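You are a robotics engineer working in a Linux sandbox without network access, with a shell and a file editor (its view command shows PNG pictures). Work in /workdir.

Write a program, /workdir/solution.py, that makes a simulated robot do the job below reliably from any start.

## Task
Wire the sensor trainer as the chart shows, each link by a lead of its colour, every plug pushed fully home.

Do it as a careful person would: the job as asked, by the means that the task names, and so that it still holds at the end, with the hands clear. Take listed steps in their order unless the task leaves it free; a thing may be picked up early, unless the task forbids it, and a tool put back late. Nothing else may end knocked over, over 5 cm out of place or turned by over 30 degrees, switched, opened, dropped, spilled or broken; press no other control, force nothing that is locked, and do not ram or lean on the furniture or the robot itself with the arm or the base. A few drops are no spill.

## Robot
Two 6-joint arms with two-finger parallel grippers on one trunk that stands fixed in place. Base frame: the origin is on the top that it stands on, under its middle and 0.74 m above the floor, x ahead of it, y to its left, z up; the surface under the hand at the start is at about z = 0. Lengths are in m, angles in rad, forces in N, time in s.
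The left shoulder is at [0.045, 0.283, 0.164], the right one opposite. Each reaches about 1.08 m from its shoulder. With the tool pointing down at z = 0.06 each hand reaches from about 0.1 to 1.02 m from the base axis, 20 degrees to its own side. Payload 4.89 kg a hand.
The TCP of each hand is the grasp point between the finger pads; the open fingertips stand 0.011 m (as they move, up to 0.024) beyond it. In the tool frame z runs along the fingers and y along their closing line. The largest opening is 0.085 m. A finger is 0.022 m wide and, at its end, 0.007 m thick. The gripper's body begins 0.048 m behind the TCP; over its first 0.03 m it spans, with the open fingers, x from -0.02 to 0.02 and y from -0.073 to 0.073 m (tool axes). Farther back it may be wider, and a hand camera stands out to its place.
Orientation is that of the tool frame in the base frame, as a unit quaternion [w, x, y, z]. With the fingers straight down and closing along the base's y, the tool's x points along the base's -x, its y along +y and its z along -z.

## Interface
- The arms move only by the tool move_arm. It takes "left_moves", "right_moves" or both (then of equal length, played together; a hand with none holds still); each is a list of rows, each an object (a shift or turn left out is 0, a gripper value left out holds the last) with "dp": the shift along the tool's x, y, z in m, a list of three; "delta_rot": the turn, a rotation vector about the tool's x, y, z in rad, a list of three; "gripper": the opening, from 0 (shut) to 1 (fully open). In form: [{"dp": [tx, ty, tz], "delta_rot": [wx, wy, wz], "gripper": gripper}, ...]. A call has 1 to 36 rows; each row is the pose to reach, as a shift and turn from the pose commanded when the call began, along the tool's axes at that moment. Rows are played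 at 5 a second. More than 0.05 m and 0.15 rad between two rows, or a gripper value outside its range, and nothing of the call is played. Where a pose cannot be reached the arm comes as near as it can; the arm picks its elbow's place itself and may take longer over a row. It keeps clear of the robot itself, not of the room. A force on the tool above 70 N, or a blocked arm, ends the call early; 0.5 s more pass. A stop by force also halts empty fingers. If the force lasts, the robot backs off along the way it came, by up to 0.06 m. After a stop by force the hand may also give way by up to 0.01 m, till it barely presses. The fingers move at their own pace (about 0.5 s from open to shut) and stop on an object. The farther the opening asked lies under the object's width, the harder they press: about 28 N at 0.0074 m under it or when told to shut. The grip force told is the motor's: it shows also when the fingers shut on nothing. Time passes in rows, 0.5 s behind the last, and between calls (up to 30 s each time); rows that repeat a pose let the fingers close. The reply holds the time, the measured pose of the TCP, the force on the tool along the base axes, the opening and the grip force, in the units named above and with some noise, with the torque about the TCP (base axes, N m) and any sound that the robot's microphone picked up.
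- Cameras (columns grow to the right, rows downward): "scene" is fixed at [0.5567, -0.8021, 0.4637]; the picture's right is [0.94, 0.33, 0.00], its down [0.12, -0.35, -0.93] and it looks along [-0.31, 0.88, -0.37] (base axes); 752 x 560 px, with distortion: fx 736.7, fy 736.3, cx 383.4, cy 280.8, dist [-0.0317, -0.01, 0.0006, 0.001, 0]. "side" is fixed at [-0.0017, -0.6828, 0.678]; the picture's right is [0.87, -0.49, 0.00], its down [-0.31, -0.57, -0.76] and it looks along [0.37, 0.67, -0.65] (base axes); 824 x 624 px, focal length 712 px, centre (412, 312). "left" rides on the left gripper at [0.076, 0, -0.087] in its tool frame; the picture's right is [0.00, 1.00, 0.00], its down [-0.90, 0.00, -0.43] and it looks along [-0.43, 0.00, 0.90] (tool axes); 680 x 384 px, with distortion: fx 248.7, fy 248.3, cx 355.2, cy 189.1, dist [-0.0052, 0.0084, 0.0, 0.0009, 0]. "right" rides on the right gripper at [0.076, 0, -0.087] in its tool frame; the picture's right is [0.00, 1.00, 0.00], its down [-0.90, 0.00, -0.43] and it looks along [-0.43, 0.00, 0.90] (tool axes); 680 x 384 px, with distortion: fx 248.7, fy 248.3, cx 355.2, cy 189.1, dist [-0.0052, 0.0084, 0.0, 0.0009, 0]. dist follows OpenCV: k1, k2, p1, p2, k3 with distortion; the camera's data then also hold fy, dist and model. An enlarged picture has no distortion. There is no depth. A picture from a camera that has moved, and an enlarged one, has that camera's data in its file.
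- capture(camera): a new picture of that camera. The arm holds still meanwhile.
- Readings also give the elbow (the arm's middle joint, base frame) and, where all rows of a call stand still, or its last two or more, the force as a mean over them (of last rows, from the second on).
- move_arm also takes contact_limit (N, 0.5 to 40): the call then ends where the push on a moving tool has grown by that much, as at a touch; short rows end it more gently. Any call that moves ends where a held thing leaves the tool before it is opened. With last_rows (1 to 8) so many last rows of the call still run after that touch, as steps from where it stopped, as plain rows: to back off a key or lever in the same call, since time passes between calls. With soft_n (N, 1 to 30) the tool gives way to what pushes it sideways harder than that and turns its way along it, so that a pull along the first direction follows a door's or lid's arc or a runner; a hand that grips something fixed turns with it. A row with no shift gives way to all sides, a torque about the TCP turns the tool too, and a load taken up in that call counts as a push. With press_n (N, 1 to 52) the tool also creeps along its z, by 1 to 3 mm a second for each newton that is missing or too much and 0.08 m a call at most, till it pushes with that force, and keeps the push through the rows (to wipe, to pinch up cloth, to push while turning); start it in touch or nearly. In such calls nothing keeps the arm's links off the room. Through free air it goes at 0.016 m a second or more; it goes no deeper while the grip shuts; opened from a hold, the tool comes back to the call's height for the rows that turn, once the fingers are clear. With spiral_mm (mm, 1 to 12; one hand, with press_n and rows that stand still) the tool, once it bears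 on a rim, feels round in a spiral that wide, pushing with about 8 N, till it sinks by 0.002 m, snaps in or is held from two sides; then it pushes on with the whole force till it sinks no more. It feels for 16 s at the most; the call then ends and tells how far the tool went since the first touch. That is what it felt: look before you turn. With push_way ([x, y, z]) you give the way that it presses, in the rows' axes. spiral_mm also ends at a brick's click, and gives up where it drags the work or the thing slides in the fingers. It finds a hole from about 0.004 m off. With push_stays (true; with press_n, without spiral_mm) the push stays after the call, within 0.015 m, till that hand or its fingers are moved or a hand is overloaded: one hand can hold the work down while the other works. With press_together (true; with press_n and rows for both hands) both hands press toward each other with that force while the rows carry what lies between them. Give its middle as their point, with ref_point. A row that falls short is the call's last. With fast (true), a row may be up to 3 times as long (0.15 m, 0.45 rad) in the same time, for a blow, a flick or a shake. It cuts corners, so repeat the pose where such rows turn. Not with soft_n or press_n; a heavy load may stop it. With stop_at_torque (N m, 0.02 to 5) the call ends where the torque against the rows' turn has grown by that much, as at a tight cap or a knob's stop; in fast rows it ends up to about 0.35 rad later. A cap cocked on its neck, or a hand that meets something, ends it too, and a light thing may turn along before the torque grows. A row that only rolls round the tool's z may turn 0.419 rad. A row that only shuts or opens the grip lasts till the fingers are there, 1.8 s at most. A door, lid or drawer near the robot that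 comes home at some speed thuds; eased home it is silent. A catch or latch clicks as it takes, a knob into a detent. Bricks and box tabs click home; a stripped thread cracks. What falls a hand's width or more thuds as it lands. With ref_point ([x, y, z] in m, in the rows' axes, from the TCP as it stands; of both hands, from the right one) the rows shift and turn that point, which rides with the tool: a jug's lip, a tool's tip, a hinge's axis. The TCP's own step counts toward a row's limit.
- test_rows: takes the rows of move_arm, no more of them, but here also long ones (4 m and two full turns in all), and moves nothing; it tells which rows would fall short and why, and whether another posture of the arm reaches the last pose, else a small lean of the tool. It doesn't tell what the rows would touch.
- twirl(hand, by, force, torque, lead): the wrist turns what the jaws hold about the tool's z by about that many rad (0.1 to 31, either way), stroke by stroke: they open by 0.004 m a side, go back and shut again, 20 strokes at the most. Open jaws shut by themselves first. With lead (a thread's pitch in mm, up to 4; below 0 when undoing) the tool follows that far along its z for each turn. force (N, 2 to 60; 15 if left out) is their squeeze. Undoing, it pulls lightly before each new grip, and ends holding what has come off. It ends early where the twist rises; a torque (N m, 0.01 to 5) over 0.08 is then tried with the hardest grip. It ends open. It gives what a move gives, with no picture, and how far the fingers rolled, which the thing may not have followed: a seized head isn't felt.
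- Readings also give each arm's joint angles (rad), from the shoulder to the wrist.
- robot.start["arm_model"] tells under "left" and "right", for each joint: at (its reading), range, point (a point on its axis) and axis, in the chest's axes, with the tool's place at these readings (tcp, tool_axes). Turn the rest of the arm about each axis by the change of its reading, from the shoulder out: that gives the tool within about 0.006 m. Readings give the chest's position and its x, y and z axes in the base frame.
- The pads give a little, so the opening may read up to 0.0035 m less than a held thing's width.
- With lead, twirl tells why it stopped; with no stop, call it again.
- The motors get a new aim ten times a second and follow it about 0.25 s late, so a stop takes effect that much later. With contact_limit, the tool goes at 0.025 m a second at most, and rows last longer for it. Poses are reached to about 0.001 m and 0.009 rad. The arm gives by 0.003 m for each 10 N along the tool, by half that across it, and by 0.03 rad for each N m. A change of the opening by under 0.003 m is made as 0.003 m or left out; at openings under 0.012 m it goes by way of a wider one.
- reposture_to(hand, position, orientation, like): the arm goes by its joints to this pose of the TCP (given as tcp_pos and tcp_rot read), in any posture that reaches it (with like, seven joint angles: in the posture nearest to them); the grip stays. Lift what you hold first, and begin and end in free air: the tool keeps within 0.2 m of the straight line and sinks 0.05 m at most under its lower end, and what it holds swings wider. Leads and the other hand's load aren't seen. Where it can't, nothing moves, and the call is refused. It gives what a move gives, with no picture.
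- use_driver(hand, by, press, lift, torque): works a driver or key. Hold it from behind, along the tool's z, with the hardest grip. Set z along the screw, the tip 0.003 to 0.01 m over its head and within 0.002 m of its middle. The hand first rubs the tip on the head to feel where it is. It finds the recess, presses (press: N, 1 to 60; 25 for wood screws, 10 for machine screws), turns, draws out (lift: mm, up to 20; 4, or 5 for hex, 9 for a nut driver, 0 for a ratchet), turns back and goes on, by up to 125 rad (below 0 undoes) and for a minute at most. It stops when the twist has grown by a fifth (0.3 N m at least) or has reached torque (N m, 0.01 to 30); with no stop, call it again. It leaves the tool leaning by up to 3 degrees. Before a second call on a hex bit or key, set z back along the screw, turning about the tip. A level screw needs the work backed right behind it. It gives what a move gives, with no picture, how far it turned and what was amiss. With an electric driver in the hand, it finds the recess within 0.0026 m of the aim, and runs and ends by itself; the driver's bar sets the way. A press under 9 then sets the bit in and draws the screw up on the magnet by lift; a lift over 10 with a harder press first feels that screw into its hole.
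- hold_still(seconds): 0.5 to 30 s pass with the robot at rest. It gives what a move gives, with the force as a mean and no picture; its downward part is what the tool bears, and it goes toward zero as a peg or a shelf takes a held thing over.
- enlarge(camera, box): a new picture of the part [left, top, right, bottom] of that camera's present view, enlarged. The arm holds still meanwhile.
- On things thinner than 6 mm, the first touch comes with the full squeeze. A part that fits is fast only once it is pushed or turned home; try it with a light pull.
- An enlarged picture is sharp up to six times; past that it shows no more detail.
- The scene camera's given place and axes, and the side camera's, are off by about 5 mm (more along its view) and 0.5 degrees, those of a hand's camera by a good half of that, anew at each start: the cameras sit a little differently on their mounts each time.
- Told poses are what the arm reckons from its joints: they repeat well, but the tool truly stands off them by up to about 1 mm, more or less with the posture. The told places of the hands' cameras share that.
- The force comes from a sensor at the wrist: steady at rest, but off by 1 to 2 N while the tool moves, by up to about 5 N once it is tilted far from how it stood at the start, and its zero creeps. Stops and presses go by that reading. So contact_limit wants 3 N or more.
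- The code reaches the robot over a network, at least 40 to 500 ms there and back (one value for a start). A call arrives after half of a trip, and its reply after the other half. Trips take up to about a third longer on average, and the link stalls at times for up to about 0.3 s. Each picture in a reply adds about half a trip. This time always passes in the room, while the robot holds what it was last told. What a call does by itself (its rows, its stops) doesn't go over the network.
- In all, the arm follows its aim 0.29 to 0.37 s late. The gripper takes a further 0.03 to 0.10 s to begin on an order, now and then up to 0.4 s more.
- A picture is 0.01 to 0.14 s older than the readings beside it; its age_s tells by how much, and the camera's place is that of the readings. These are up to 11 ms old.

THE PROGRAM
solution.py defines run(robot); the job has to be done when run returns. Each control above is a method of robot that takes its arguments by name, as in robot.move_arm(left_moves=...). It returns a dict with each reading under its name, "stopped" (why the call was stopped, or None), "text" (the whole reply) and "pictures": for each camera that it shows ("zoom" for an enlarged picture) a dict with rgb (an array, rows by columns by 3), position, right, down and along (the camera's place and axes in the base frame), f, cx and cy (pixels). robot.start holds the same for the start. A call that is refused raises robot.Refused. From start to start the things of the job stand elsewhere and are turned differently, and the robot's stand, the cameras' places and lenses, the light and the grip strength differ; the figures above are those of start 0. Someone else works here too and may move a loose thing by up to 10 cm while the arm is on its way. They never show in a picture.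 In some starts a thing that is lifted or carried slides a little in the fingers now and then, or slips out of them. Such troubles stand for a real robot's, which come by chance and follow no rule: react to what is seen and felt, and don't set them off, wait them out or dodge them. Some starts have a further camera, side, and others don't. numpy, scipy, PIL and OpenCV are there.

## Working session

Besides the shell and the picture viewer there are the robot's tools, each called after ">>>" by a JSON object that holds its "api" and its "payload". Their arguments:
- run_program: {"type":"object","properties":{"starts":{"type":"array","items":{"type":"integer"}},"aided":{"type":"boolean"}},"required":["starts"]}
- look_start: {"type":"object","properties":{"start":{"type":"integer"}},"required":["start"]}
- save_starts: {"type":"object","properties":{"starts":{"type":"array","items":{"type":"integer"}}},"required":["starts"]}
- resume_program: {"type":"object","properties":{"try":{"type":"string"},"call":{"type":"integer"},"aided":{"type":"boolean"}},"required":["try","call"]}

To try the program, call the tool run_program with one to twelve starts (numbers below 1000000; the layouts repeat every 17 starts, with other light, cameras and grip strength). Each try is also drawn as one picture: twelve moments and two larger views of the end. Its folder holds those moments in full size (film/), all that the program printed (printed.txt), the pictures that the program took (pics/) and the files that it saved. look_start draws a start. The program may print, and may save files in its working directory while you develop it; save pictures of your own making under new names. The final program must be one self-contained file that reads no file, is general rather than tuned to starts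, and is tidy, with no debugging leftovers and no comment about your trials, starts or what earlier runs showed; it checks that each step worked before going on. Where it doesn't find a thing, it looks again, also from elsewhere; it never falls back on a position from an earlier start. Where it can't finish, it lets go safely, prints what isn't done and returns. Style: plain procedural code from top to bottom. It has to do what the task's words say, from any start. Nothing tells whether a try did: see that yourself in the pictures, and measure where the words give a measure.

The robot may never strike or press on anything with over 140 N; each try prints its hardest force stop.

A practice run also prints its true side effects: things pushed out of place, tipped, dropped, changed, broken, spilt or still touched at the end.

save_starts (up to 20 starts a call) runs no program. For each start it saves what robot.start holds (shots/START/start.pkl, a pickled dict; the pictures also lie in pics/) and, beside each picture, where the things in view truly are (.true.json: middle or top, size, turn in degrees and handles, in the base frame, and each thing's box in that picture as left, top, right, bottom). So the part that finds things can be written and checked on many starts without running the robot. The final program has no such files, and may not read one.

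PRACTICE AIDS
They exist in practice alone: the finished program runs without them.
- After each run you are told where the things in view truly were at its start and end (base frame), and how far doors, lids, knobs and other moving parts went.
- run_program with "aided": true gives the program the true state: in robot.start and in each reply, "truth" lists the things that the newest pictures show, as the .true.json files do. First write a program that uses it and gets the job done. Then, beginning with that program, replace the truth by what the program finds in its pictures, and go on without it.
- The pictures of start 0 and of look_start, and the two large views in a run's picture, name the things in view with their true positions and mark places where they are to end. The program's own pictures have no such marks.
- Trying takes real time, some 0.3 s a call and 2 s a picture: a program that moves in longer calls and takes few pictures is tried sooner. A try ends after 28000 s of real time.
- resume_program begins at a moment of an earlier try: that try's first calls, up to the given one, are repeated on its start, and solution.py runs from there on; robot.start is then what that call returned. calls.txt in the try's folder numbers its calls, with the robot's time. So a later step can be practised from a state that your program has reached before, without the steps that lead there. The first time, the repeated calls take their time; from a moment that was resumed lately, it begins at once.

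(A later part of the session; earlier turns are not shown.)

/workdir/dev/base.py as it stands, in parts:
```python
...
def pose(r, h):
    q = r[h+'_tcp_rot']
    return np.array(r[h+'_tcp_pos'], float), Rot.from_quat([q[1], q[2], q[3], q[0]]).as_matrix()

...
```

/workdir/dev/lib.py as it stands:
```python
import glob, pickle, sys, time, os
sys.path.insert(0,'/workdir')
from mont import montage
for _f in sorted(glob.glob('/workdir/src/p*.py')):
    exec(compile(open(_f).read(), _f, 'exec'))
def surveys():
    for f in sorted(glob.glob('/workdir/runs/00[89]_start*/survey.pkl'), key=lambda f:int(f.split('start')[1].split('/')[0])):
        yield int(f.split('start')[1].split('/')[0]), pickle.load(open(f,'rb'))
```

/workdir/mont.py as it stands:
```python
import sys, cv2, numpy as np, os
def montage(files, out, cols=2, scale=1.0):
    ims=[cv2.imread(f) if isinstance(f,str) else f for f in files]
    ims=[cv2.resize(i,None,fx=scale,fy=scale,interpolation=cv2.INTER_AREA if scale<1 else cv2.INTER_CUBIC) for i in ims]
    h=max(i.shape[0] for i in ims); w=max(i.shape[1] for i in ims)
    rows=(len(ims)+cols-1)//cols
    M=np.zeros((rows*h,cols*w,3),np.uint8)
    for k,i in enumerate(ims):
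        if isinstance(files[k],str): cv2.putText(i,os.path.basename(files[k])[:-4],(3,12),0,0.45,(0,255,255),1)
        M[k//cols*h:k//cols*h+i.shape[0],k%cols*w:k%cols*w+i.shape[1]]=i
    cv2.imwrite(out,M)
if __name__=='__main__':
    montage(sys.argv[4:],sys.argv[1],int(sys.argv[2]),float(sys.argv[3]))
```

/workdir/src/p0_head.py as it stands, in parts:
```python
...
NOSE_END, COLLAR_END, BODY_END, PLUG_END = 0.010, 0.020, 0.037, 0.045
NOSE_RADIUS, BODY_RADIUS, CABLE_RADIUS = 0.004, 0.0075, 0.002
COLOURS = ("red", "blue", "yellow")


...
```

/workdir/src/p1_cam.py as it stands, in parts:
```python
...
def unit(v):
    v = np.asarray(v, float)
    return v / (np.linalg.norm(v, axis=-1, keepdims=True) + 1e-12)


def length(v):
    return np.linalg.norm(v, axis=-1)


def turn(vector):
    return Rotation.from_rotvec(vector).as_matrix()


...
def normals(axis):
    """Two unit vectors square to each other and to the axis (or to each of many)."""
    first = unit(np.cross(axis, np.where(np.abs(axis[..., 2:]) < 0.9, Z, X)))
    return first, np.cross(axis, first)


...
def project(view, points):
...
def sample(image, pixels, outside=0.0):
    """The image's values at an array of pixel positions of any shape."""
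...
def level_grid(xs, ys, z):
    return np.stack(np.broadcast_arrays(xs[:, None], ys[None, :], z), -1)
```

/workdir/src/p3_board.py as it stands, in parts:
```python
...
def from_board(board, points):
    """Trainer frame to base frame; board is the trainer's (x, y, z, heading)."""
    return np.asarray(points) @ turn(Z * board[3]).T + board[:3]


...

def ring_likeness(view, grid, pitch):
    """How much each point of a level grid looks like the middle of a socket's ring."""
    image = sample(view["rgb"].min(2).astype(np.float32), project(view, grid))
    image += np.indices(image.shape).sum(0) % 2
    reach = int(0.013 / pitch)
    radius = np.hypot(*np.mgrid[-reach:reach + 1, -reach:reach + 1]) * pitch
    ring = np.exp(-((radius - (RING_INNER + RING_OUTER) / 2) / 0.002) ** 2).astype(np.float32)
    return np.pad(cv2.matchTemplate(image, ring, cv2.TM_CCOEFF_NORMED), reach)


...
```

View /workdir/tmp/m.png

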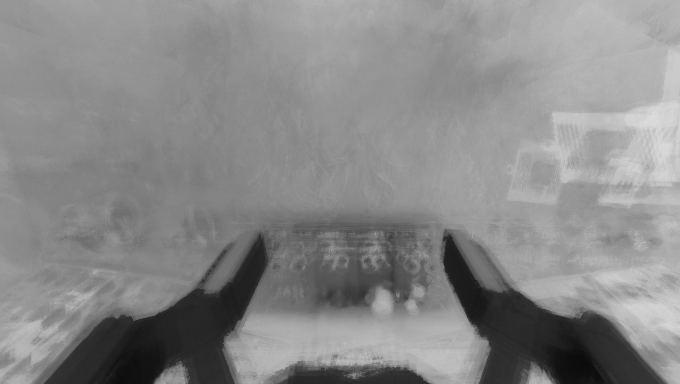

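```bash
cd /workdir/src; cat > p1b_hand.py <<'EOF'
def hand_parts(opening):
    """The hand in its tool frame, as solids between two rectangles (z, x0, x1, y0, y1).

    The pads come first.
    """
    half = opening * 500
    back = np.sqrt(57.15 ** 2 - (half - 5.6) ** 2) - 57.15
    finger = np.array([
        [(23.5 + back, -11, 11, half, half + 7.3), (back - 15, -11, 11, half, half + 7.3)],
        [(17.5 + back, -7.5, 7.5, half, half + 14), (back - 15, -7.5, 7.5, half, half + 14)],
        [(back - 15, -14, 14, half, half + 14), (back - 21, -14, 14, half, half + 32)],
        [(back - 21, -14, 14, half, half + 32), (-75, -18, 18, 6, 70)]])
    body = [[(-48, -15, 15, -17, 17), (-100, -20, 20, -42, 42)],
            [(-100, -38, 38, -34, 34), (-300, -44, 44, -44, 44)],
            [(-82, -56, -33, -18, 18), (-122, -56, -33, -18, 18)],
            [(-82, 66, 92, -14, 14), (-122, 38, 100, -14, 14)]]
    mirrored = finger[..., [0, 1, 2, 4, 3]] * [1, 1, 1, -1, -1]
    return np.concatenate([np.stack([finger, mirrored], 1).reshape(-1, 2, 5), body]) / 1000


def part_corners(parts):
    return parts[..., [[1, 3, 0], [1, 4, 0], [2, 4, 0], [2, 3, 0]]]


EOF
cat > p4_leads.py <<'EOF'
# ---------------------------------------------------------------- seeing the leads

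def prepare(view, grey, pose, opening):
    """Adds colour maps to a view, and the part of it that the hand leaves open."""
    image = cv2.GaussianBlur(view["rgb"].astype(np.float32), (0, 0), 0.6) / np.float32(grey)
    hue, _, value = cv2.split(cv2.cvtColor(image, cv2.COLOR_RGB2HSV))
    strength = np.clip(((value - image.min(2)) / (value + 0.12) - 0.1) / 0.5, 0, 1)
    for colour, (middle, width) in HUES.items():
        off = np.abs((hue - middle + 180) % 360 - 180)
        view[colour] = strength * np.clip(2 - off / width, 0, 1)
    view["value"] = value
    view["open"] = np.ones(value.shape, np.float32)
    for corners in part_corners(hand_parts(opening)[:9]):
        outline = project(view, corners.reshape(-1, 3) @ pose[1].T + pose[0])
        cv2.fillConvexPoly(view["open"], cv2.convexHull(outline.round().astype(np.int32)), 0)
    view["open"] = cv2.erode(view["open"], np.ones((5, 5)))
    return view


def pixel_rays(view, pixels):
    plain = dict(view, eye=np.zeros(3), axes=np.eye(3))
    rays = np.concatenate([(pixels - view["centre"]) / view["f"], pixels[..., :1] * 0 + 1], -1)
    for _ in range(3):
        rays[..., :2] += (pixels - project(plain, rays)) / view["f"]
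    return unit(rays @ view["axes"].T)


def body_candidates(views, colour):
    """Points that show as a thick spot of the colour from all sides."""
    blurred = [cv2.GaussianBlur(view[colour], (0, 0), 0.009 * view["f"][0]) for view in views]
    found = []
    for view in views:
        depth = cv2.distanceTransform((view[colour] > 0.5).astype(np.uint8), cv2.DIST_L2, 5)
        smooth = cv2.GaussianBlur(depth, (0, 0), 1.0)
        rows, columns = np.nonzero((smooth >= cv2.dilate(smooth, np.ones((5, 5)))) & (depth > 2))
        rays = pixel_rays(view, np.column_stack([columns, rows]).astype(float))
        reach = (np.arange(0.006, 0.17, 0.002) - view["eye"][2]) / np.minimum(rays[:, 2:], -0.1)
        points = view["eye"] + rays[:, None] * reach[..., None]
        radius = (depth[rows, columns] * (rays @ view["axes"][:, 2]))[:, None] * reach / view["f"][0]
        seen = np.array([sample(other["open"], project(other, points)) for other in views])
        spot = np.array([sample(b, project(other, points)) for other, b in zip(views, blurred)])
        score = (seen * spot).sum(0) / (seen.sum(0) + 0.5)
        score *= (radius > 0.0045) & (radius < 0.0125) & (seen.sum(0) > 1.5)
        found += [(s.max(), p[s.argmax()]) for s, p in zip(score, points) if s.max() > 0.55]
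    kept = []
    for _, point in sorted(found, key=lambda item: -item[0]):
        if all(length(point - other) > 0.009 for other in kept):
            kept.append(point)
    return kept


def plug_cover(eye, rays, middle, axis, soft):
    """How far a plug's nose, collar and coloured part show along each ray.

    middle is the middle of its body; axis points to its tip, and may be a stack of trials.
    """
    offset = eye - middle
    cosine = axis @ rays.T
    sine = np.sqrt(np.maximum(1 - cosine ** 2, 1e-6))
    aside = np.abs(np.cross(offset, axis) @ rays.T) / sine
    ahead = ((axis @ offset)[..., None] - cosine * (rays @ offset)) / sine

    def piece(start, end, radius):
        bulge = np.sqrt(np.maximum(radius ** 2 - aside ** 2, 0)) * np.abs(cosine)
        within = (end - start) / 2 * sine + bulge
        within -= np.abs(ahead - (BODY_MIDDLE - (start + end) / 2) * sine)
        return np.clip(0.5 + (radius - aside) / soft, 0, 1) * np.clip(0.5 + within / soft, 0, 1)

    nose, collar = piece(0.0, NOSE_END, NOSE_RADIUS), piece(NOSE_END, COLLAR_END, BODY_RADIUS)
    body = np.minimum(piece(COLLAR_END, BODY_END, BODY_RADIUS)
                      + piece(BODY_END, PLUG_END, BOOT_RADIUS), 1)
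    facing = cosine < 0
    return (np.where(facing, nose, nose * (1 - collar) * (1 - body)),
            np.where(facing, collar * (1 - nose), collar * (1 - body)),
            np.where(facing, body * (1 - collar), body))


def plug_evidence(view, colour, centre, pitch):
    """Rays round a point, with what speaks for a nose, a collar and a body along each."""
    first, second = normals(unit(centre - view["eye"]))
    span = np.arange(-0.033, 0.033, pitch)
    points = centre + span[:, None, None] * first + span[None, :, None] * second
    pixels = project(view, points)
    seen, tint = sample(view["open"], pixels), sample(view[colour], pixels)
    value = sample(view["value"], pixels, 1.0)
    size = int(0.016 / pitch) | 1
    around = cv2.morphologyEx(np.minimum(value, 1.2), cv2.MORPH_CLOSE,
                              cv2.getStructuringElement(cv2.MORPH_ELLIPSE, (size, size)))
    dark = np.clip((0.62 - (value + 0.05) / (around + 0.05)) / 0.25, -1, 1)
    dark *= np.clip(around / 0.5, 0, 1)
    weights = np.array([dark - tint, 0.2 - 1.2 * tint, 2 * tint - 1]) * seen * pitch ** 2
    inside = np.hypot(span[:, None], span) < 0.033
    return (view["eye"], unit(points[inside] - view["eye"]), weights[:, inside],
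            seen[inside] * pitch ** 2)


def plug_score(evidence, middle, axis, soft):
    return sum(sum(part @ weight for part, weight
                   in zip(plug_cover(eye, rays, middle, axis, soft), weights))
               for eye, rays, weights, _ in evidence)


def climb(evidence, middle, axis, soft, step):
    """Improves a plug's pose by ever smaller steps."""
    best = plug_score(evidence, middle, axis, soft)
    while step > soft / 12:
        first, second = normals(axis)
        trials = [(way, 0 * way) for way in (axis, first, second)]
        trials += [(-0.3 * way, way / 0.02) for way in (first, second)]
        start = best
        for (shift, swing), size in itertools.product(trials, (step, -step)):
            trial = middle + shift * size, unit(axis + swing * size)
            score = plug_score(evidence, *trial, soft)
            if score > best:
                best, (middle, axis) = score, trial
        if best <= start + 1e-8:
            step /= 2
    return middle, axis


def make_plug(evidence, colour, middle, axis, soft):
    """A plug with its likeness: the mean evidence for its nose, collar and body."""
    total, area = np.zeros(3), np.full(3, 2e-5)
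    for eye, rays, weights, seen in evidence:
        cover = np.array(plug_cover(eye, rays, middle, axis, soft))
        total += (cover * weights).sum(1)
        area += cover @ seen
    return {"colour": colour, "middle": middle, "axis": axis, "socket": None,
            "likeness": total / area}


def along_plug(plug, from_tip):
    return plug["middle"] + np.multiply.outer(BODY_MIDDLE - from_tip, plug["axis"])


def fit_plug(views, colour, middle):
    evidence = [plug_evidence(view, colour, middle, 0.002) for view in views]
    index = np.arange(240) + 0.5
    height, angle = 1 - index / 120, index * np.pi * (3 - np.sqrt(5))
    ring = np.sqrt(1 - height ** 2)
    axes = np.column_stack([ring * np.cos(angle), ring * np.sin(angle), height])
    axis = axes[plug_score(evidence, middle, axes, 0.003).argmax()]
    evidence = [plug_evidence(view, colour, middle + 0.006 * axis, 0.0013) for view in views]
    return make_plug(evidence, colour, *climb(evidence, middle, axis, 0.0025, 0.002), 0.001)


def cable_maps(views, colour):
    """For each view, how unlike the middle of a cable of that colour each pixel is."""
    maps = []
    for view in views:
        off = cv2.distanceTransform((view[colour] < 0.3).astype(np.uint8), cv2.DIST_L2, 5)
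        smooth = cv2.GaussianBlur(view[colour], (0, 0), 0.7)
        crest = smooth / (cv2.dilate(smooth, np.ones((5, 5))) + 0.05)
        maps.append(0.6 * np.minimum(off * 100 / view["f"][0], 1) + 0.4 * (1 - crest))
    return maps


def cable_cost(views, maps, points):
    pixels = [project(view, points) for view in views]
    seen = np.array([sample(view["open"], p) for view, p in zip(views, pixels)])
    cost = seen * np.array([sample(image, p) for image, p in zip(maps, pixels)])
    return (cost.sum(0) - 0.4 * cost.max(0) + 0.15) / (np.maximum(seen.sum(0) - 0.4, 0) + 0.3)


def trace_cable(views, maps, plug, others):
    """Follows the cable from a plug; gives the best way to each other plug, with its cost."""
    angles = np.r_[0, np.arange(6) * np.pi / 3, np.arange(8) * np.pi / 4]
    bends = np.r_[0, [0.2] * 6, [0.46] * 8]
    places, ways, costs = along_plug(plug, PLUG_END)[None], -plug["axis"][None], np.zeros(1)
    paths = places[:, None]
    best = [(np.inf, None)] * len(others)
    for count in range(1, int(1.12 * CABLE_LENGTH / TRACE_STEP)):
        first, second = normals(ways)
        aside = np.cos(angles)[:, None] * first[:, None] + np.sin(angles)[:, None] * second[:, None]
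        ways = (np.cos(bends)[:, None] * ways[:, None] + np.sin(bends)[:, None] * aside)
        parents = np.repeat(np.arange(len(places)), len(bends))
        ends = places[parents] + TRACE_STEP * ways.reshape(-1, 3)
        ends[:, 2] = np.maximum(ends[:, 2], CABLE_RADIUS)
        ways = unit(ends - places[parents])
        places = places[parents] + TRACE_STEP * ways
        costs = (costs[:, None] + 1.2 * bends ** 2).ravel() + cable_cost(views, maps, places)
        order = costs.argsort()
        cells = np.c_[places[order] / 0.003, ways[order] * 2].round() @ 512.0 ** np.r_[2, 3, 4, 0, 0.5, 1]
        keep = order[np.sort(np.unique(cells, return_index=True)[1])[:700]]
        places, ways, costs = places[keep], ways[keep], costs[keep]
        paths = np.concatenate([paths[parents[keep]], places[:, None]], 1)
        stretch = count * TRACE_STEP / CABLE_LENGTH
        for index, other in enumerate(others if stretch > 0.5 else []):
            total = (costs / stretch + length(places - along_plug(other, PLUG_END)) / 0.003
                     + 3 * (1 - ways @ other["axis"]) + LENW * (stretch - 1) ** 2)
            if total.min() < best[index][0]:
                best[index] = (total.min(), paths[total.argmin()])
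    return best


EOF
python3 - <<'EOF'
s=open('p0_head.py').read()
s=s.replace('''NOSE_RADIUS, BODY_RADIUS, CABLE_RADIUS = 0.004, 0.0075, 0.002
COLOURS = ("red", "blue", "yellow")
''','''BODY_MIDDLE = (COLLAR_END + BODY_END) / 2
NOSE_RADIUS, BODY_RADIUS, BOOT_RADIUS, CABLE_RADIUS = 0.004, 0.0075, 0.0036, 0.002
CABLE_LENGTH, TRACE_STEP = 0.33, 0.005
LENW = 0
HUES = {"red": (1, 9), "blue": (223, 12), "yellow": (50, 8)}
''')
open('p0_head.py','w').write(s)
EOF
cd ../dev; cat > t.py <<'EOF'
from lib import *
for s,o in list(surveys())[:4]:
  for h in ('left','right'):
    job=o['job']; b=job['board'][h]
    g=from_board(b,level_grid(np.arange(-0.3,-0.06,0.01),np.arange(-0.3,0.3,0.01),0.))
    grey=np.median(np.concatenate([sample(v['rgb'],project(v,g)).reshape(-1,3) for v in o[h][:2]]),0)
    views=[]
    for v in o[h]:
        off,m=job['mount'][h]; fix=job['fix'][h]
        ax=v['axes']@turn(fix[3:]).T@m.T; p=v['eye']-ax@(off+m@fix[:3])
        views.append(prepare(v,grey,(p,ax),0.085))
    for col in (('yellow',) if h=='left' else ('blue','red')):
        t=time.time()
        pl=[fit_plug(views,col,c) for c in body_candidates(views,col)]
        print(s,h,col,len(pl),round(time.time()-t,1))
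        good=[]
        for p in pl:
            c=along_plug(p,0.0225); tr=min([t for t in v['truth'] if 'plug' in t['name']],key=lambda t:length(c-t['centre']))
            ok=p['likeness'][0]>0.2 and p['likeness'][2]>0.5 and p['likeness'][1]>-0.1
            if s<2: print('  ',ok,(c*1000).round(),round(np.degrees(np.arctan2(-p['axis'][1],-p['axis'][0]))),round(np.degrees(np.arcsin(p['axis'][2]))),p['likeness'].round(2), (((c-tr['centre'])*1000).round(1),tr['yaw']+90) if length(c-tr['centre'])<0.015 else '')
            if ok: good.append(p)
        maps=cable_maps(views,col); t=time.time()
        for p in good:
            r=trace_cable(views,maps,p,good); print('    ',[(round(float(c),1),len(pa)*5-5) for c,pa in r if c<20],end='')
        print('  t',round(time.time()-t,1))
EOF
python3 t.py
```

```text
0 left yellow 12 2.6
   True [245. -21.   7.] 10 -2 [0.55 0.12 0.84] (array([-0.3, -0.5, -1.2]), 9.0)
   True [236.  29.   7.] 9 -2 [0.45 0.13 0.83] (array([ 0.1, -0.6, -0.9]), 10.0)
   True [252.  79.   7.] -12 -2 [0.48 0.11 0.82] (array([-0.7, -0.3, -1.1]), -12.0)
   True [307. 247.   7.] 12 -3 [0.61 0.06 0.8 ] (array([-0.1, -1.1, -0.6]), 12.0)
   True [263. 129.   7.] -13 -2 [0.51 0.12 0.79] (array([-0.8, -0.9, -0.9]), -12.0)
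   True [318. 197.   7.] 12 -5 [0.62 0.06 0.81] (array([ 0.1, -0.2, -1. ]), 12.0)
   False [486. 175.  46.] -162 -54 [-0.12  0.18  0.25] 
   False [357.  40.  -7.] 158 -65 [-0.45 -0.06  0.25] 
   False [373. 148.  -4.] -128 -82 [-0.25 -0.05  0.22] 
   False [336.  44.  -8.] 69 -84 [-0.36 -0.07  0.19] 
   False [380. 144.   4.] 157 5 [-0.35  0.13  0.31] 
   False [356. 160.  -1.] -52 -31 [-0.9   0.01  0.24] 
     [(7.9, 320), (8.1, 310)]     [(8.1, 315), (8.7, 325), (9.8, 295)]     [(8.4, 305), (8.9, 320), (9.2, 290)]     [(11.2, 330)]     [(8.9, 330), (9.2, 320), (18.3, 170)]     [(9.5, 305), (9.4, 295), (18.0, 170)]  t 3.0
0 right blue 8 1.6
   True [ 189. -254.    8.] 20 -3 [0.52 0.15 0.73] (array([ 1.3,  0.3, -0.5]), 17.0)
   True [ 172. -205.    8.] 20 -1 [0.44 0.16 0.71] (array([1.6, 0.5, 0.5]), 18.0)
   True [ 192. -134.    8.] -13 -5 [0.43 0.16 0.69] (array([ 1. , -0.1,  0.4]), -14.0)
   True [209. -84.   8.] -19 1 [0.54 0.17 0.65] (array([ 1.4, -0.2,  0.8]), -19.0)
   False [479. 167.  34.] -178 -49 [-0.1  -0.06  0.47] 
   False [ 260. -161.   -2.] -29 -68 [-0.31 -0.06  0.17] 
   False [ 327. -177.   -5.] -145 -79 [-0.22 -0.06  0.07] 
   False [480. 174.  33.] -118 -29 [ 0.02 -0.26  0.61] 
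     [(8.9, 315), (8.4, 290), (8.4, 345)]     [(8.2, 315), (8.9, 335)]     [(8.4, 290), (9.4, 290), (9.9, 270), (8.2, 315)]     [(8.5, 345), (11.7, 330), (8.4, 315)]  t 1.4
0 right red 17 3.1
   False [ 444. -260.   34.] -100 -54 [-0.82 -0.2   0.89] 
   False [ 500. -266.   36.] 168 -3 [-0.65  0.02  0.77] 
   False [ 478. -261.   32.] -137 -23 [-0.44 -0.28  0.91] 
   False [ 112. -164.    7.] -2 0 [0.13 0.16 0.62] 
   False [ 404. -287.   31.] 144 -68 [-0.18 -0.4   0.58] 
   False [ 429. -302.   34.] 134 -46 [-0.5  -0.12  0.51] 
   False [ 499. -300.   34.] 106 -22 [-0.69  0.04  0.66] 
   False [ 405. -303.   32.] 98 -14 [-0.75  0.11  0.68] 
   False [ 500. -287.   37.] 168 -43 [-0.16 -0.16  0.52] 
   False [ 115. -217.    0.] 67 -78 [-0.37 -0.08  0.55] 
   False [ 500. -266.   36.] 165 -1 [-0.63  0.03  0.77] 
   False [ 407. -264.   25.] -121 -51 [-0.38 -0.2   0.64] 
   False [ 108. -215.    7.] -3 -1 [-0.24  0.16  0.63] 
   False [ 407. -260.   28.] -109 -36 [-0.67 -0.04  0.62] 
   False [475. 124.  49.] -5 26 [0.26 0.18 0.01] 
   False [ 440. -274.   51.] 50 -51 [ 0.07 -0.19  0.84] 
   False [ 408. -264.   25.] -128 -52 [-0.27 -0.22  0.63] 
  t 0.0
1 left yellow 9 1.5
   True [145.  61.   8.] -8 -5 [0.53 0.08 0.84] (array([-1.4, -1.6,  1.1]), -10.0)
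   True [154. 112.   8.] -9 -4 [0.53 0.09 0.83] (array([-0.7, -1.6,  0. ]), -10.0)
   True [208. 351.   8.] 14 -6 [0.61 0.04 0.81] (array([-0.7, -1.5, -0.3]), 17.0)
   False [68. 54.  9.] -16 -2 [0.17 0.1  0.81] (array([-0.8, -0.6,  1.1]), -17.0)
   False [ 83. 104.   8.] -15 -3 [-0.02  0.13  0.8 ] (array([-1. , -1.5, -0.1]), -17.0)
   True [223. 302.   8.] 16 -6 [0.6  0.1  0.79] (array([-1. , -1.7, -0.4]), 17.0)
   False [437. 274.  47.] -157 -47 [-0.28  0.17  0.26] 
   False [220.  33.  -6.] 96 -63 [-0.14 -0.16  0.31] 
   False [268.  19.  -4.] 113 -60 [-0.09  0.02  0.04] 
     [(7.8, 320)]     [(8.1, 320), (16.2, 325)]     [(9.1, 315)]     [(9.5, 315)]  t 1.4
1 right blue 17 3.1
   True [258. -39.   8.] -29 -5 [0.61 0.15 0.82] (array([ 1.4, -0.6,  0.2]), -25.0)
   True [ 163. -108.    7.] 3 -1 [0.53 0.16 0.73] (array([ 0.6,  0.9, -0.6]), 3.0)
   True [160. -57.   8.] 3 -3 [0.56 0.17 0.71] (array([ 1.4,  0.2, -0.1]), 3.0)
   True [281.   9.   8.] -27 -2 [0.59 0.17 0.71] (array([ 1.5,  0.2, -0.5]), -25.0)
   False [431. 261.  36.] -176 -41 [-0.   -0.21  0.52] 
   False [289. -52.  -6.] -162 -73 [-0.17 -0.04  0.22] 
   False [316. -76.  -4.] -140 -73 [-0.22 -0.02  0.19] 
   False [371. -18.  62.] -81 -14 [0.07 0.08 0.02] 
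   False [345.   6.  31.] -62 -55 [-0.38 -0.1   0.17] 
   False [346.   4.  39.] -63 -46 [-0.28 -0.08  0.14] 
   False [380. -94.  41.] -178 24 [ 0.02  0.13 -0.05] 
   False [384. -50.  57.] 165 -58 [-0.68 -0.04 -0.05] 
   False [316. -76.  -5.] -128 -76 [-0.17 -0.03  0.19] 
   False [545.  47.  90.] -145 -25 [ 0.   -0.05  0.26] 
   False [433. 273.  32.] -117 -30 [ 0.   -0.38  0.64] 
   False [394. 266.  41.] -47 -10 [ 0.06 -0.13  0.32] 
   False [375. 267.  32.] -108 -30 [-0.01 -0.24  0.17] 
     [(8.2, 220), (7.7, 315)]     [(8.2, 220), (7.7, 320)]     [(7.9, 315), (20.0, 360)]     [(8.3, 315)]  t 1.3
1 right red 17 3.1
   True [ 270. -246.    7.] 3 -3 [0.75 0.17 0.79] 
   True [ 268. -194.    7.] 2 -2 [0.71 0.15 0.79] 
   False [ 389. -161.   38.] -159 -8 [ 0.3  -0.53  0.72] 
   False [ 448. -164.   33.] -117 -35 [-0.38 -0.    0.66] 
   False [ 377. -203.   33.] 132 -43 [-0.49 -0.08  0.46] 
   False [ 353. -186.   32.] 152 -70 [-0.25 -0.43  0.56] 
   False [ 426. -164.   31.] -133 -27 [-0.5  -0.2   0.81] 
   False [ 354. -203.   31.] 94 -13 [-0.87  0.11  0.67] 
   False [ 449. -187.   38.] 168 -40 [-0.31 -0.12  0.51] 
   False [ 450. -168.   35.] 167 -3 [-0.7   0.04  0.7 ] 
   False [ 448. -201.   34.] 106 -21 [-0.8   0.07  0.61] 
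   False [ 356. -162.   27.] -107 -35 [-0.65 -0.01  0.6 ] 
   False [ 356. -162.   27.] -108 -35 [-0.64  0.    0.59] 
   False [ 352. -165.   21.] -80 -65 [-0.39 -0.12  0.52] 
   False [520. -12.  64.] -161 -41 [ 0.   -0.16  0.53] 
   False [528.  -6.  59.] -162 -32 [ 0.   -0.09  0.54] 
   True [ 386. -173.   52.] 64 -49 [ 0.4  -0.08  0.62] 
     [(12.1, 315)]     [(12.2, 310)]     [(14.7, 210)]  t 1.0
2 left yellow 13 2.2
     [(9.0, 315)]     [(19.7, 170), (8.8, 315)]     [(13.0, 185), (8.6, 315)]     [(9.1, 315)]     [(8.2, 315)]     [(7.8, 315)]  t 2.0
2 right blue 11 2.5
     [(9.0, 315), (9.5, 355)]     [(9.3, 315), (10.9, 285)]     [(7.6, 315)]     [(7.7, 320)]  t 1.5
2 right red 15 2.5
     [(11.4, 255), (10.4, 315)]     [(10.7, 315)]  t 0.7
4 left yellow 7 1.1
     []     [(11.6, 315)]     [(11.6, 315)]  t 1.2
4 right blue 9 2.3
     [(11.1, 310)]     [(10.7, 310)]     [(18.1, 170)]  t 1.4
4 right red 15 3.1
     []     []  t 0.9
```

```bash
cd /workdir && ls -la . src dev && cat src/p0_head.py src/p1_cam.py src/p1b_hand.py src/p2_move.py
```

```text
.:
total 56
drwxr-xr-x  9 agent agent  4096 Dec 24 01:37 .
drwxr-xr-x 22 root  root   4096 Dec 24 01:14 ..
drwxr-xr-x  2 agent agent  4096 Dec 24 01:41 dev
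-rw-r--r--  1 agent agent   746 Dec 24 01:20 mont.py
drwxr-xr-x  2 agent agent  4096 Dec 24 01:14 pics
drwxr-xr-x 19 agent agent  4096 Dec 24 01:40 runs
drwxr-xr-x 28 agent agent  4096 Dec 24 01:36 shots
-rw-r--r--  1 agent agent 14842 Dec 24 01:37 solution.py
drwxr-xr-x  2 agent agent  4096 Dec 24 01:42 src
drwxr-xr-x  3 agent agent  4096 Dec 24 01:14 start0
drwxr-xr-x  2 agent agent  4096 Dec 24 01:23 tmp

dev:
total 48
drwxr-xr-x 2 agent agent 4096 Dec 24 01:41 .
drwxr-xr-x 9 agent agent 4096 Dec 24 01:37 ..
-rw-r--r-- 1 agent agent 3485 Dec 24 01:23 ba1.py
-rw-r--r-- 1 agent agent 2565 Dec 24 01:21 base.py
-rw-r--r-- 1 agent agent 1313 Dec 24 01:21 e2.py
-rw-r--r-- 1 agent agent 1602 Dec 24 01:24 e3.py
-rw-r--r-- 1 agent agent 1531 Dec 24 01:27 e4.py
-rw-r--r-- 1 agent agent 1508 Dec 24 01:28 e5.py
-rw-r--r-- 1 agent agent 2005 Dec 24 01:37 e6.py
-rw-r--r-- 1 agent agent  410 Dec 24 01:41 lib.py
-rw-r--r-- 1 agent agent  418 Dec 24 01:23 off.py
-rw-r--r-- 1 agent agent 1508 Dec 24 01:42 t.py

src:
total 48
drwxr-xr-x 2 agent agent 4096 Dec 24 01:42 .
drwxr-xr-x 9 agent agent 4096 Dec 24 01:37 ..
-rw-r--r-- 1 agent agent 1493 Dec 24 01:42 p0_head.py
-rw-r--r-- 1 agent agent 2325 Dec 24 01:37 p1_cam.py
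-rw-r--r-- 1 agent agent 1118 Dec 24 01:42 p1b_hand.py
-rw-r--r-- 1 agent agent 4115 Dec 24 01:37 p2_move.py
-rw-r--r-- 1 agent agent 5040 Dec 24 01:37 p3_board.py
-rw-r--r-- 1 agent agent 9960 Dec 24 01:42 p4_leads.py
"""Wires the sensor trainer as its chart shows.

The hand cameras are calibrated on the trainer's sockets. The leads are then found and
traced in 3-D, and each plug is gripped at a slant, turned upright and pushed home.
"""
import itertools

import cv2
import numpy as np
from scipy import ndimage
from scipy.optimize import least_squares, linear_sum_assignment
from scipy.spatial.transform import Rotation

X, Y, Z = np.eye(3)
SIDE = {"left": 1.0, "right": -1.0}
DOWN = np.diag([-1.0, 1.0, -1.0])
FULL_OPEN = 0.085

# The trainer, in its own frame: the origin is on the table under the hub's socket IN 2.
DECK = 0.0418
SOCKETS = {
    "METAL": (0.0, 0.228), "LIGHT": (0.0, 0.170), "LIMIT": (0.0, 0.112),
    "LAMP": (0.0, -0.112), "BUZZER": (0.0, -0.170), "SUPPLY": (0.0, -0.228),
    "IN 1": (0.0, 0.045), "IN 2": (0.0, 0.0), "IN 3": (0.0, -0.045),
    "OUT 1": (0.056, 0.045), "OUT 2": (0.056, 0.0), "24 V": (0.056, -0.045),
}
SOCKET_POINTS = np.array([(x, y, DECK) for x, y in SOCKETS.values()])
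RING_INNER, RING_OUTER = 0.0073, 0.0104

# A plug, measured from its tip: black nose, metal collar, coloured body and boot.
NOSE_END, COLLAR_END, BODY_END, PLUG_END = 0.010, 0.020, 0.037, 0.045
BODY_MIDDLE = (COLLAR_END + BODY_END) / 2
NOSE_RADIUS, BODY_RADIUS, BOOT_RADIUS, CABLE_RADIUS = 0.004, 0.0075, 0.0036, 0.002
CABLE_LENGTH, TRACE_STEP = 0.33, 0.005
LENW = 0
HUES = {"red": (1, 9), "blue": (223, 12), "yellow": (50, 8)}


class Trouble(Exception):
    """A step did not work out."""


# ---------------------------------------------------------------- geometry and cameras

def unit(v):
    v = np.asarray(v, float)
    return v / (np.linalg.norm(v, axis=-1, keepdims=True) + 1e-12)


def length(v):
    return np.linalg.norm(v, axis=-1)


def turn(vector):
    return Rotation.from_rotvec(vector).as_matrix()


def turn_vector(matrix):
    return Rotation.from_matrix(matrix).as_rotvec()


def normals(axis):
    """Two unit vectors square to each other and to the axis (or to each of many)."""
    first = unit(np.cross(axis, np.where(np.abs(axis[..., 2:]) < 0.9, Z, X)))
    return first, np.cross(axis, first)


def as_view(picture, fix=np.zeros(6)):
    """A picture with its camera, moved by the correction found for its mount."""
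    axes = turn(turn_vector(np.column_stack([picture[k] for k in ("right", "down", "along")])))
    return {"rgb": picture["rgb"],
            "eye": np.asarray(picture["position"]) + axes @ fix[:3],
            "axes": axes @ turn(fix[3:]),
            "f": np.array([picture["f"], picture.get("fy", picture["f"])]),
            "centre": np.array([picture["cx"], picture["cy"]]) - 0.5,
            "dist": picture.get("dist")}


def project(view, points):
    local = (points - view["eye"]) @ view["axes"]
    depth = np.maximum(local[..., 2], 1e-3)
    x, y = np.clip(local[..., 0] / depth, -3, 3), np.clip(local[..., 1] / depth, -3, 3)
    if view["dist"] is not None:
        k1, k2, p1, p2, k3 = view["dist"]
        r2 = x * x + y * y
        gain = 1 + r2 * (k1 + r2 * (k2 + r2 * k3))
        x, y = (x * gain + 2 * p1 * x * y + p2 * (r2 + 2 * x * x),
                y * gain + 2 * p2 * x * y + p1 * (r2 + 2 * y * y))
    return np.stack([x, y], -1) * view["f"] + view["centre"]


def sample(image, pixels, outside=0.0):
    """The image's values at an array of pixel positions of any shape."""
    flat = pixels.reshape(-1, 2).astype(np.float32)
    count = len(flat)
    flat = np.pad(flat, ((0, 1024 - count % 1024), (0, 0))).reshape(-1, 1024, 2)
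    values = cv2.remap(image, flat, None, cv2.INTER_LINEAR, borderValue=(outside,) * 4)
    channels = image.shape[2:]
    return values.reshape((-1,) + channels)[:count].reshape(pixels.shape[:-1] + channels)


def level_grid(xs, ys, z):
    return np.stack(np.broadcast_arrays(xs[:, None], ys[None, :], z), -1)


def hand_parts(opening):
    """The hand in its tool frame, as solids between two rectangles (z, x0, x1, y0, y1).

    The pads come first.
    """
    half = opening * 500
    back = np.sqrt(57.15 ** 2 - (half - 5.6) ** 2) - 57.15
    finger = np.array([
        [(23.5 + back, -11, 11, half, half + 7.3), (back - 15, -11, 11, half, half + 7.3)],
        [(17.5 + back, -7.5, 7.5, half, half + 14), (back - 15, -7.5, 7.5, half, half + 14)],
        [(back - 15, -14, 14, half, half + 14), (back - 21, -14, 14, half, half + 32)],
        [(back - 21, -14, 14, half, half + 32), (-75, -18, 18, 6, 70)]])
    body = [[(-48, -15, 15, -17, 17), (-100, -20, 20, -42, 42)],
            [(-100, -38, 38, -34, 34), (-300, -44, 44, -44, 44)],
            [(-82, -56, -33, -18, 18), (-122, -56, -33, -18, 18)],
            [(-82, 66, 92, -14, 14), (-122, 38, 100, -14, 14)]]
    mirrored = finger[..., [0, 1, 2, 4, 3]] * [1, 1, 1, -1, -1]
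    return np.concatenate([np.stack([finger, mirrored], 1).reshape(-1, 2, 5), body]) / 1000


def part_corners(parts):
    return parts[..., [[1, 3, 0], [1, 4, 0], [2, 4, 0], [2, 3, 0]]]


# ---------------------------------------------------------------- moving and looking

def tool_pose(job, hand):
    w, x, y, z = job["reading"][hand + "_tcp_rot"]
    position = np.array(job["reading"][hand + "_tcp_pos"], float)
    return position, Rotation.from_quat([x, y, z, w]).as_matrix()


def attitude(lean_x, lean_y, heading):
    """The tool's axes: pointing down, turned to a heading, then leaned."""
    return turn([lean_x, lean_y, 0.0]) @ turn(Z * heading) @ DOWN


def attitude_angles(hand, axes):
    """The inverse of attitude, with the heading in the range that this wrist can reach."""
    hinge = np.cross(-Z, axes[:, 2])
    lean = unit(hinge) * np.arctan2(length(hinge), -axes[2, 2])
    level = turn(-lean) @ axes @ DOWN
    middle = -0.7 * SIDE[hand]
    heading = (np.arctan2(level[1, 0], level[0, 0]) - middle + np.pi) % (2 * np.pi)
    return np.array([lean[0], lean[1], heading - np.pi + middle])


def path_rows(job, hand, poses, step, step_turn):
    """Rows that lead from the present pose straight through the given poses."""
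    origin, frame = tool_pose(job, hand)
    rows, place, angles = [], origin, attitude_angles(hand, frame)
    for goal, axes in poses:
        shift, swing = goal - place, attitude_angles(hand, axes) - angles
        count = int(max(length(shift) / step,
                        (length(swing[:2]) + abs(swing[2])) / step_turn)) + 1
        for share in np.arange(1, count + 1) / count:
            rows.append({
                "dp": ((place + share * shift - origin) @ frame).tolist(),
                "delta_rot": turn_vector(frame.T @ attitude(*(angles + share * swing))).tolist()})
        place, angles = goal, angles + swing
    return rows


def play(job, hand, rows, **options):
    job["reading"] = job["robot"].move_arm(**{hand + "_moves": rows}, **options)
    return job["reading"]


def move(job, hand, poses, opening=None, step=0.04, rest=0, **options):
    """Moves through the poses; tells whether that ended without a stop."""
    for index in range(len(poses), 0, -1):
        rows = path_rows(job, hand, poses[:index], step, 0.14)
        if len(rows) + rest <= 36:
            break
    whole = len(rows) + rest <= 36
    rows = (rows + rows[-1:] * rest)[:36]
    if opening is not None:
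        rows = [dict(row, gripper=opening / FULL_OPEN) for row in rows]
    if play(job, hand, rows, **options)["stopped"]:
        return False
    left_over = poses[index if whole else 0:]
    return not left_over or move(job, hand, left_over, opening, step, rest, **options)


def reachable(job, hand, poses):
    rows = path_rows(job, hand, poses, 0.25, 0.7)[:36]
    return "fall short" not in job["robot"].test_rows(**{hand + "_moves": rows})["text"]


def park(job, hand):
    move(job, hand, [(np.array([0.47, 0.36 * SIDE[hand], 0.45]), DOWN)], FULL_OPEN)


def viewing_pose(job, hand, eye, target, heading=0.0, above=0.2):
    """The tool pose that sets the camera at eye, with the target above the picture's middle."""
    along = unit(target - eye)
    right = unit(np.cross(turn(Z * heading) @ (X + 0.3 * Z), along))
    camera = np.column_stack([right, np.cross(along, right), along]) @ turn(-above * X)
    offset, mount = job["mount"][hand]
    axes = camera @ mount.T
    return eye - axes @ offset, axes


def snap(job, hand):
    return job["robot"].capture(camera=hand)["pictures"][hand]


def look(job, hand):
    return as_view(snap(job, hand), job["fix"][hand])


def look_closely(job, hand, target, zoom):
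    """An enlarged picture of what lies around the target."""
    position, axes = tool_pose(job, hand)
    offset, mount = job["mount"][hand]
    fix = job["fix"][hand]
    lens = dict(job["lens"][hand], axes=axes @ mount @ turn(fix[3:]),
                eye=position + axes @ (offset + mount @ fix[:3]))
    size = np.array(lens["rgb"].shape[1::-1])
    half = np.round(size / zoom / 2)
    middle = np.round(np.clip(project(lens, target), half, size - half))
    box = [int(v) for v in np.r_[middle - half, middle + half]]
    return as_view(job["robot"].enlarge(camera=hand, box=box)["pictures"]["zoom"], fix)
```

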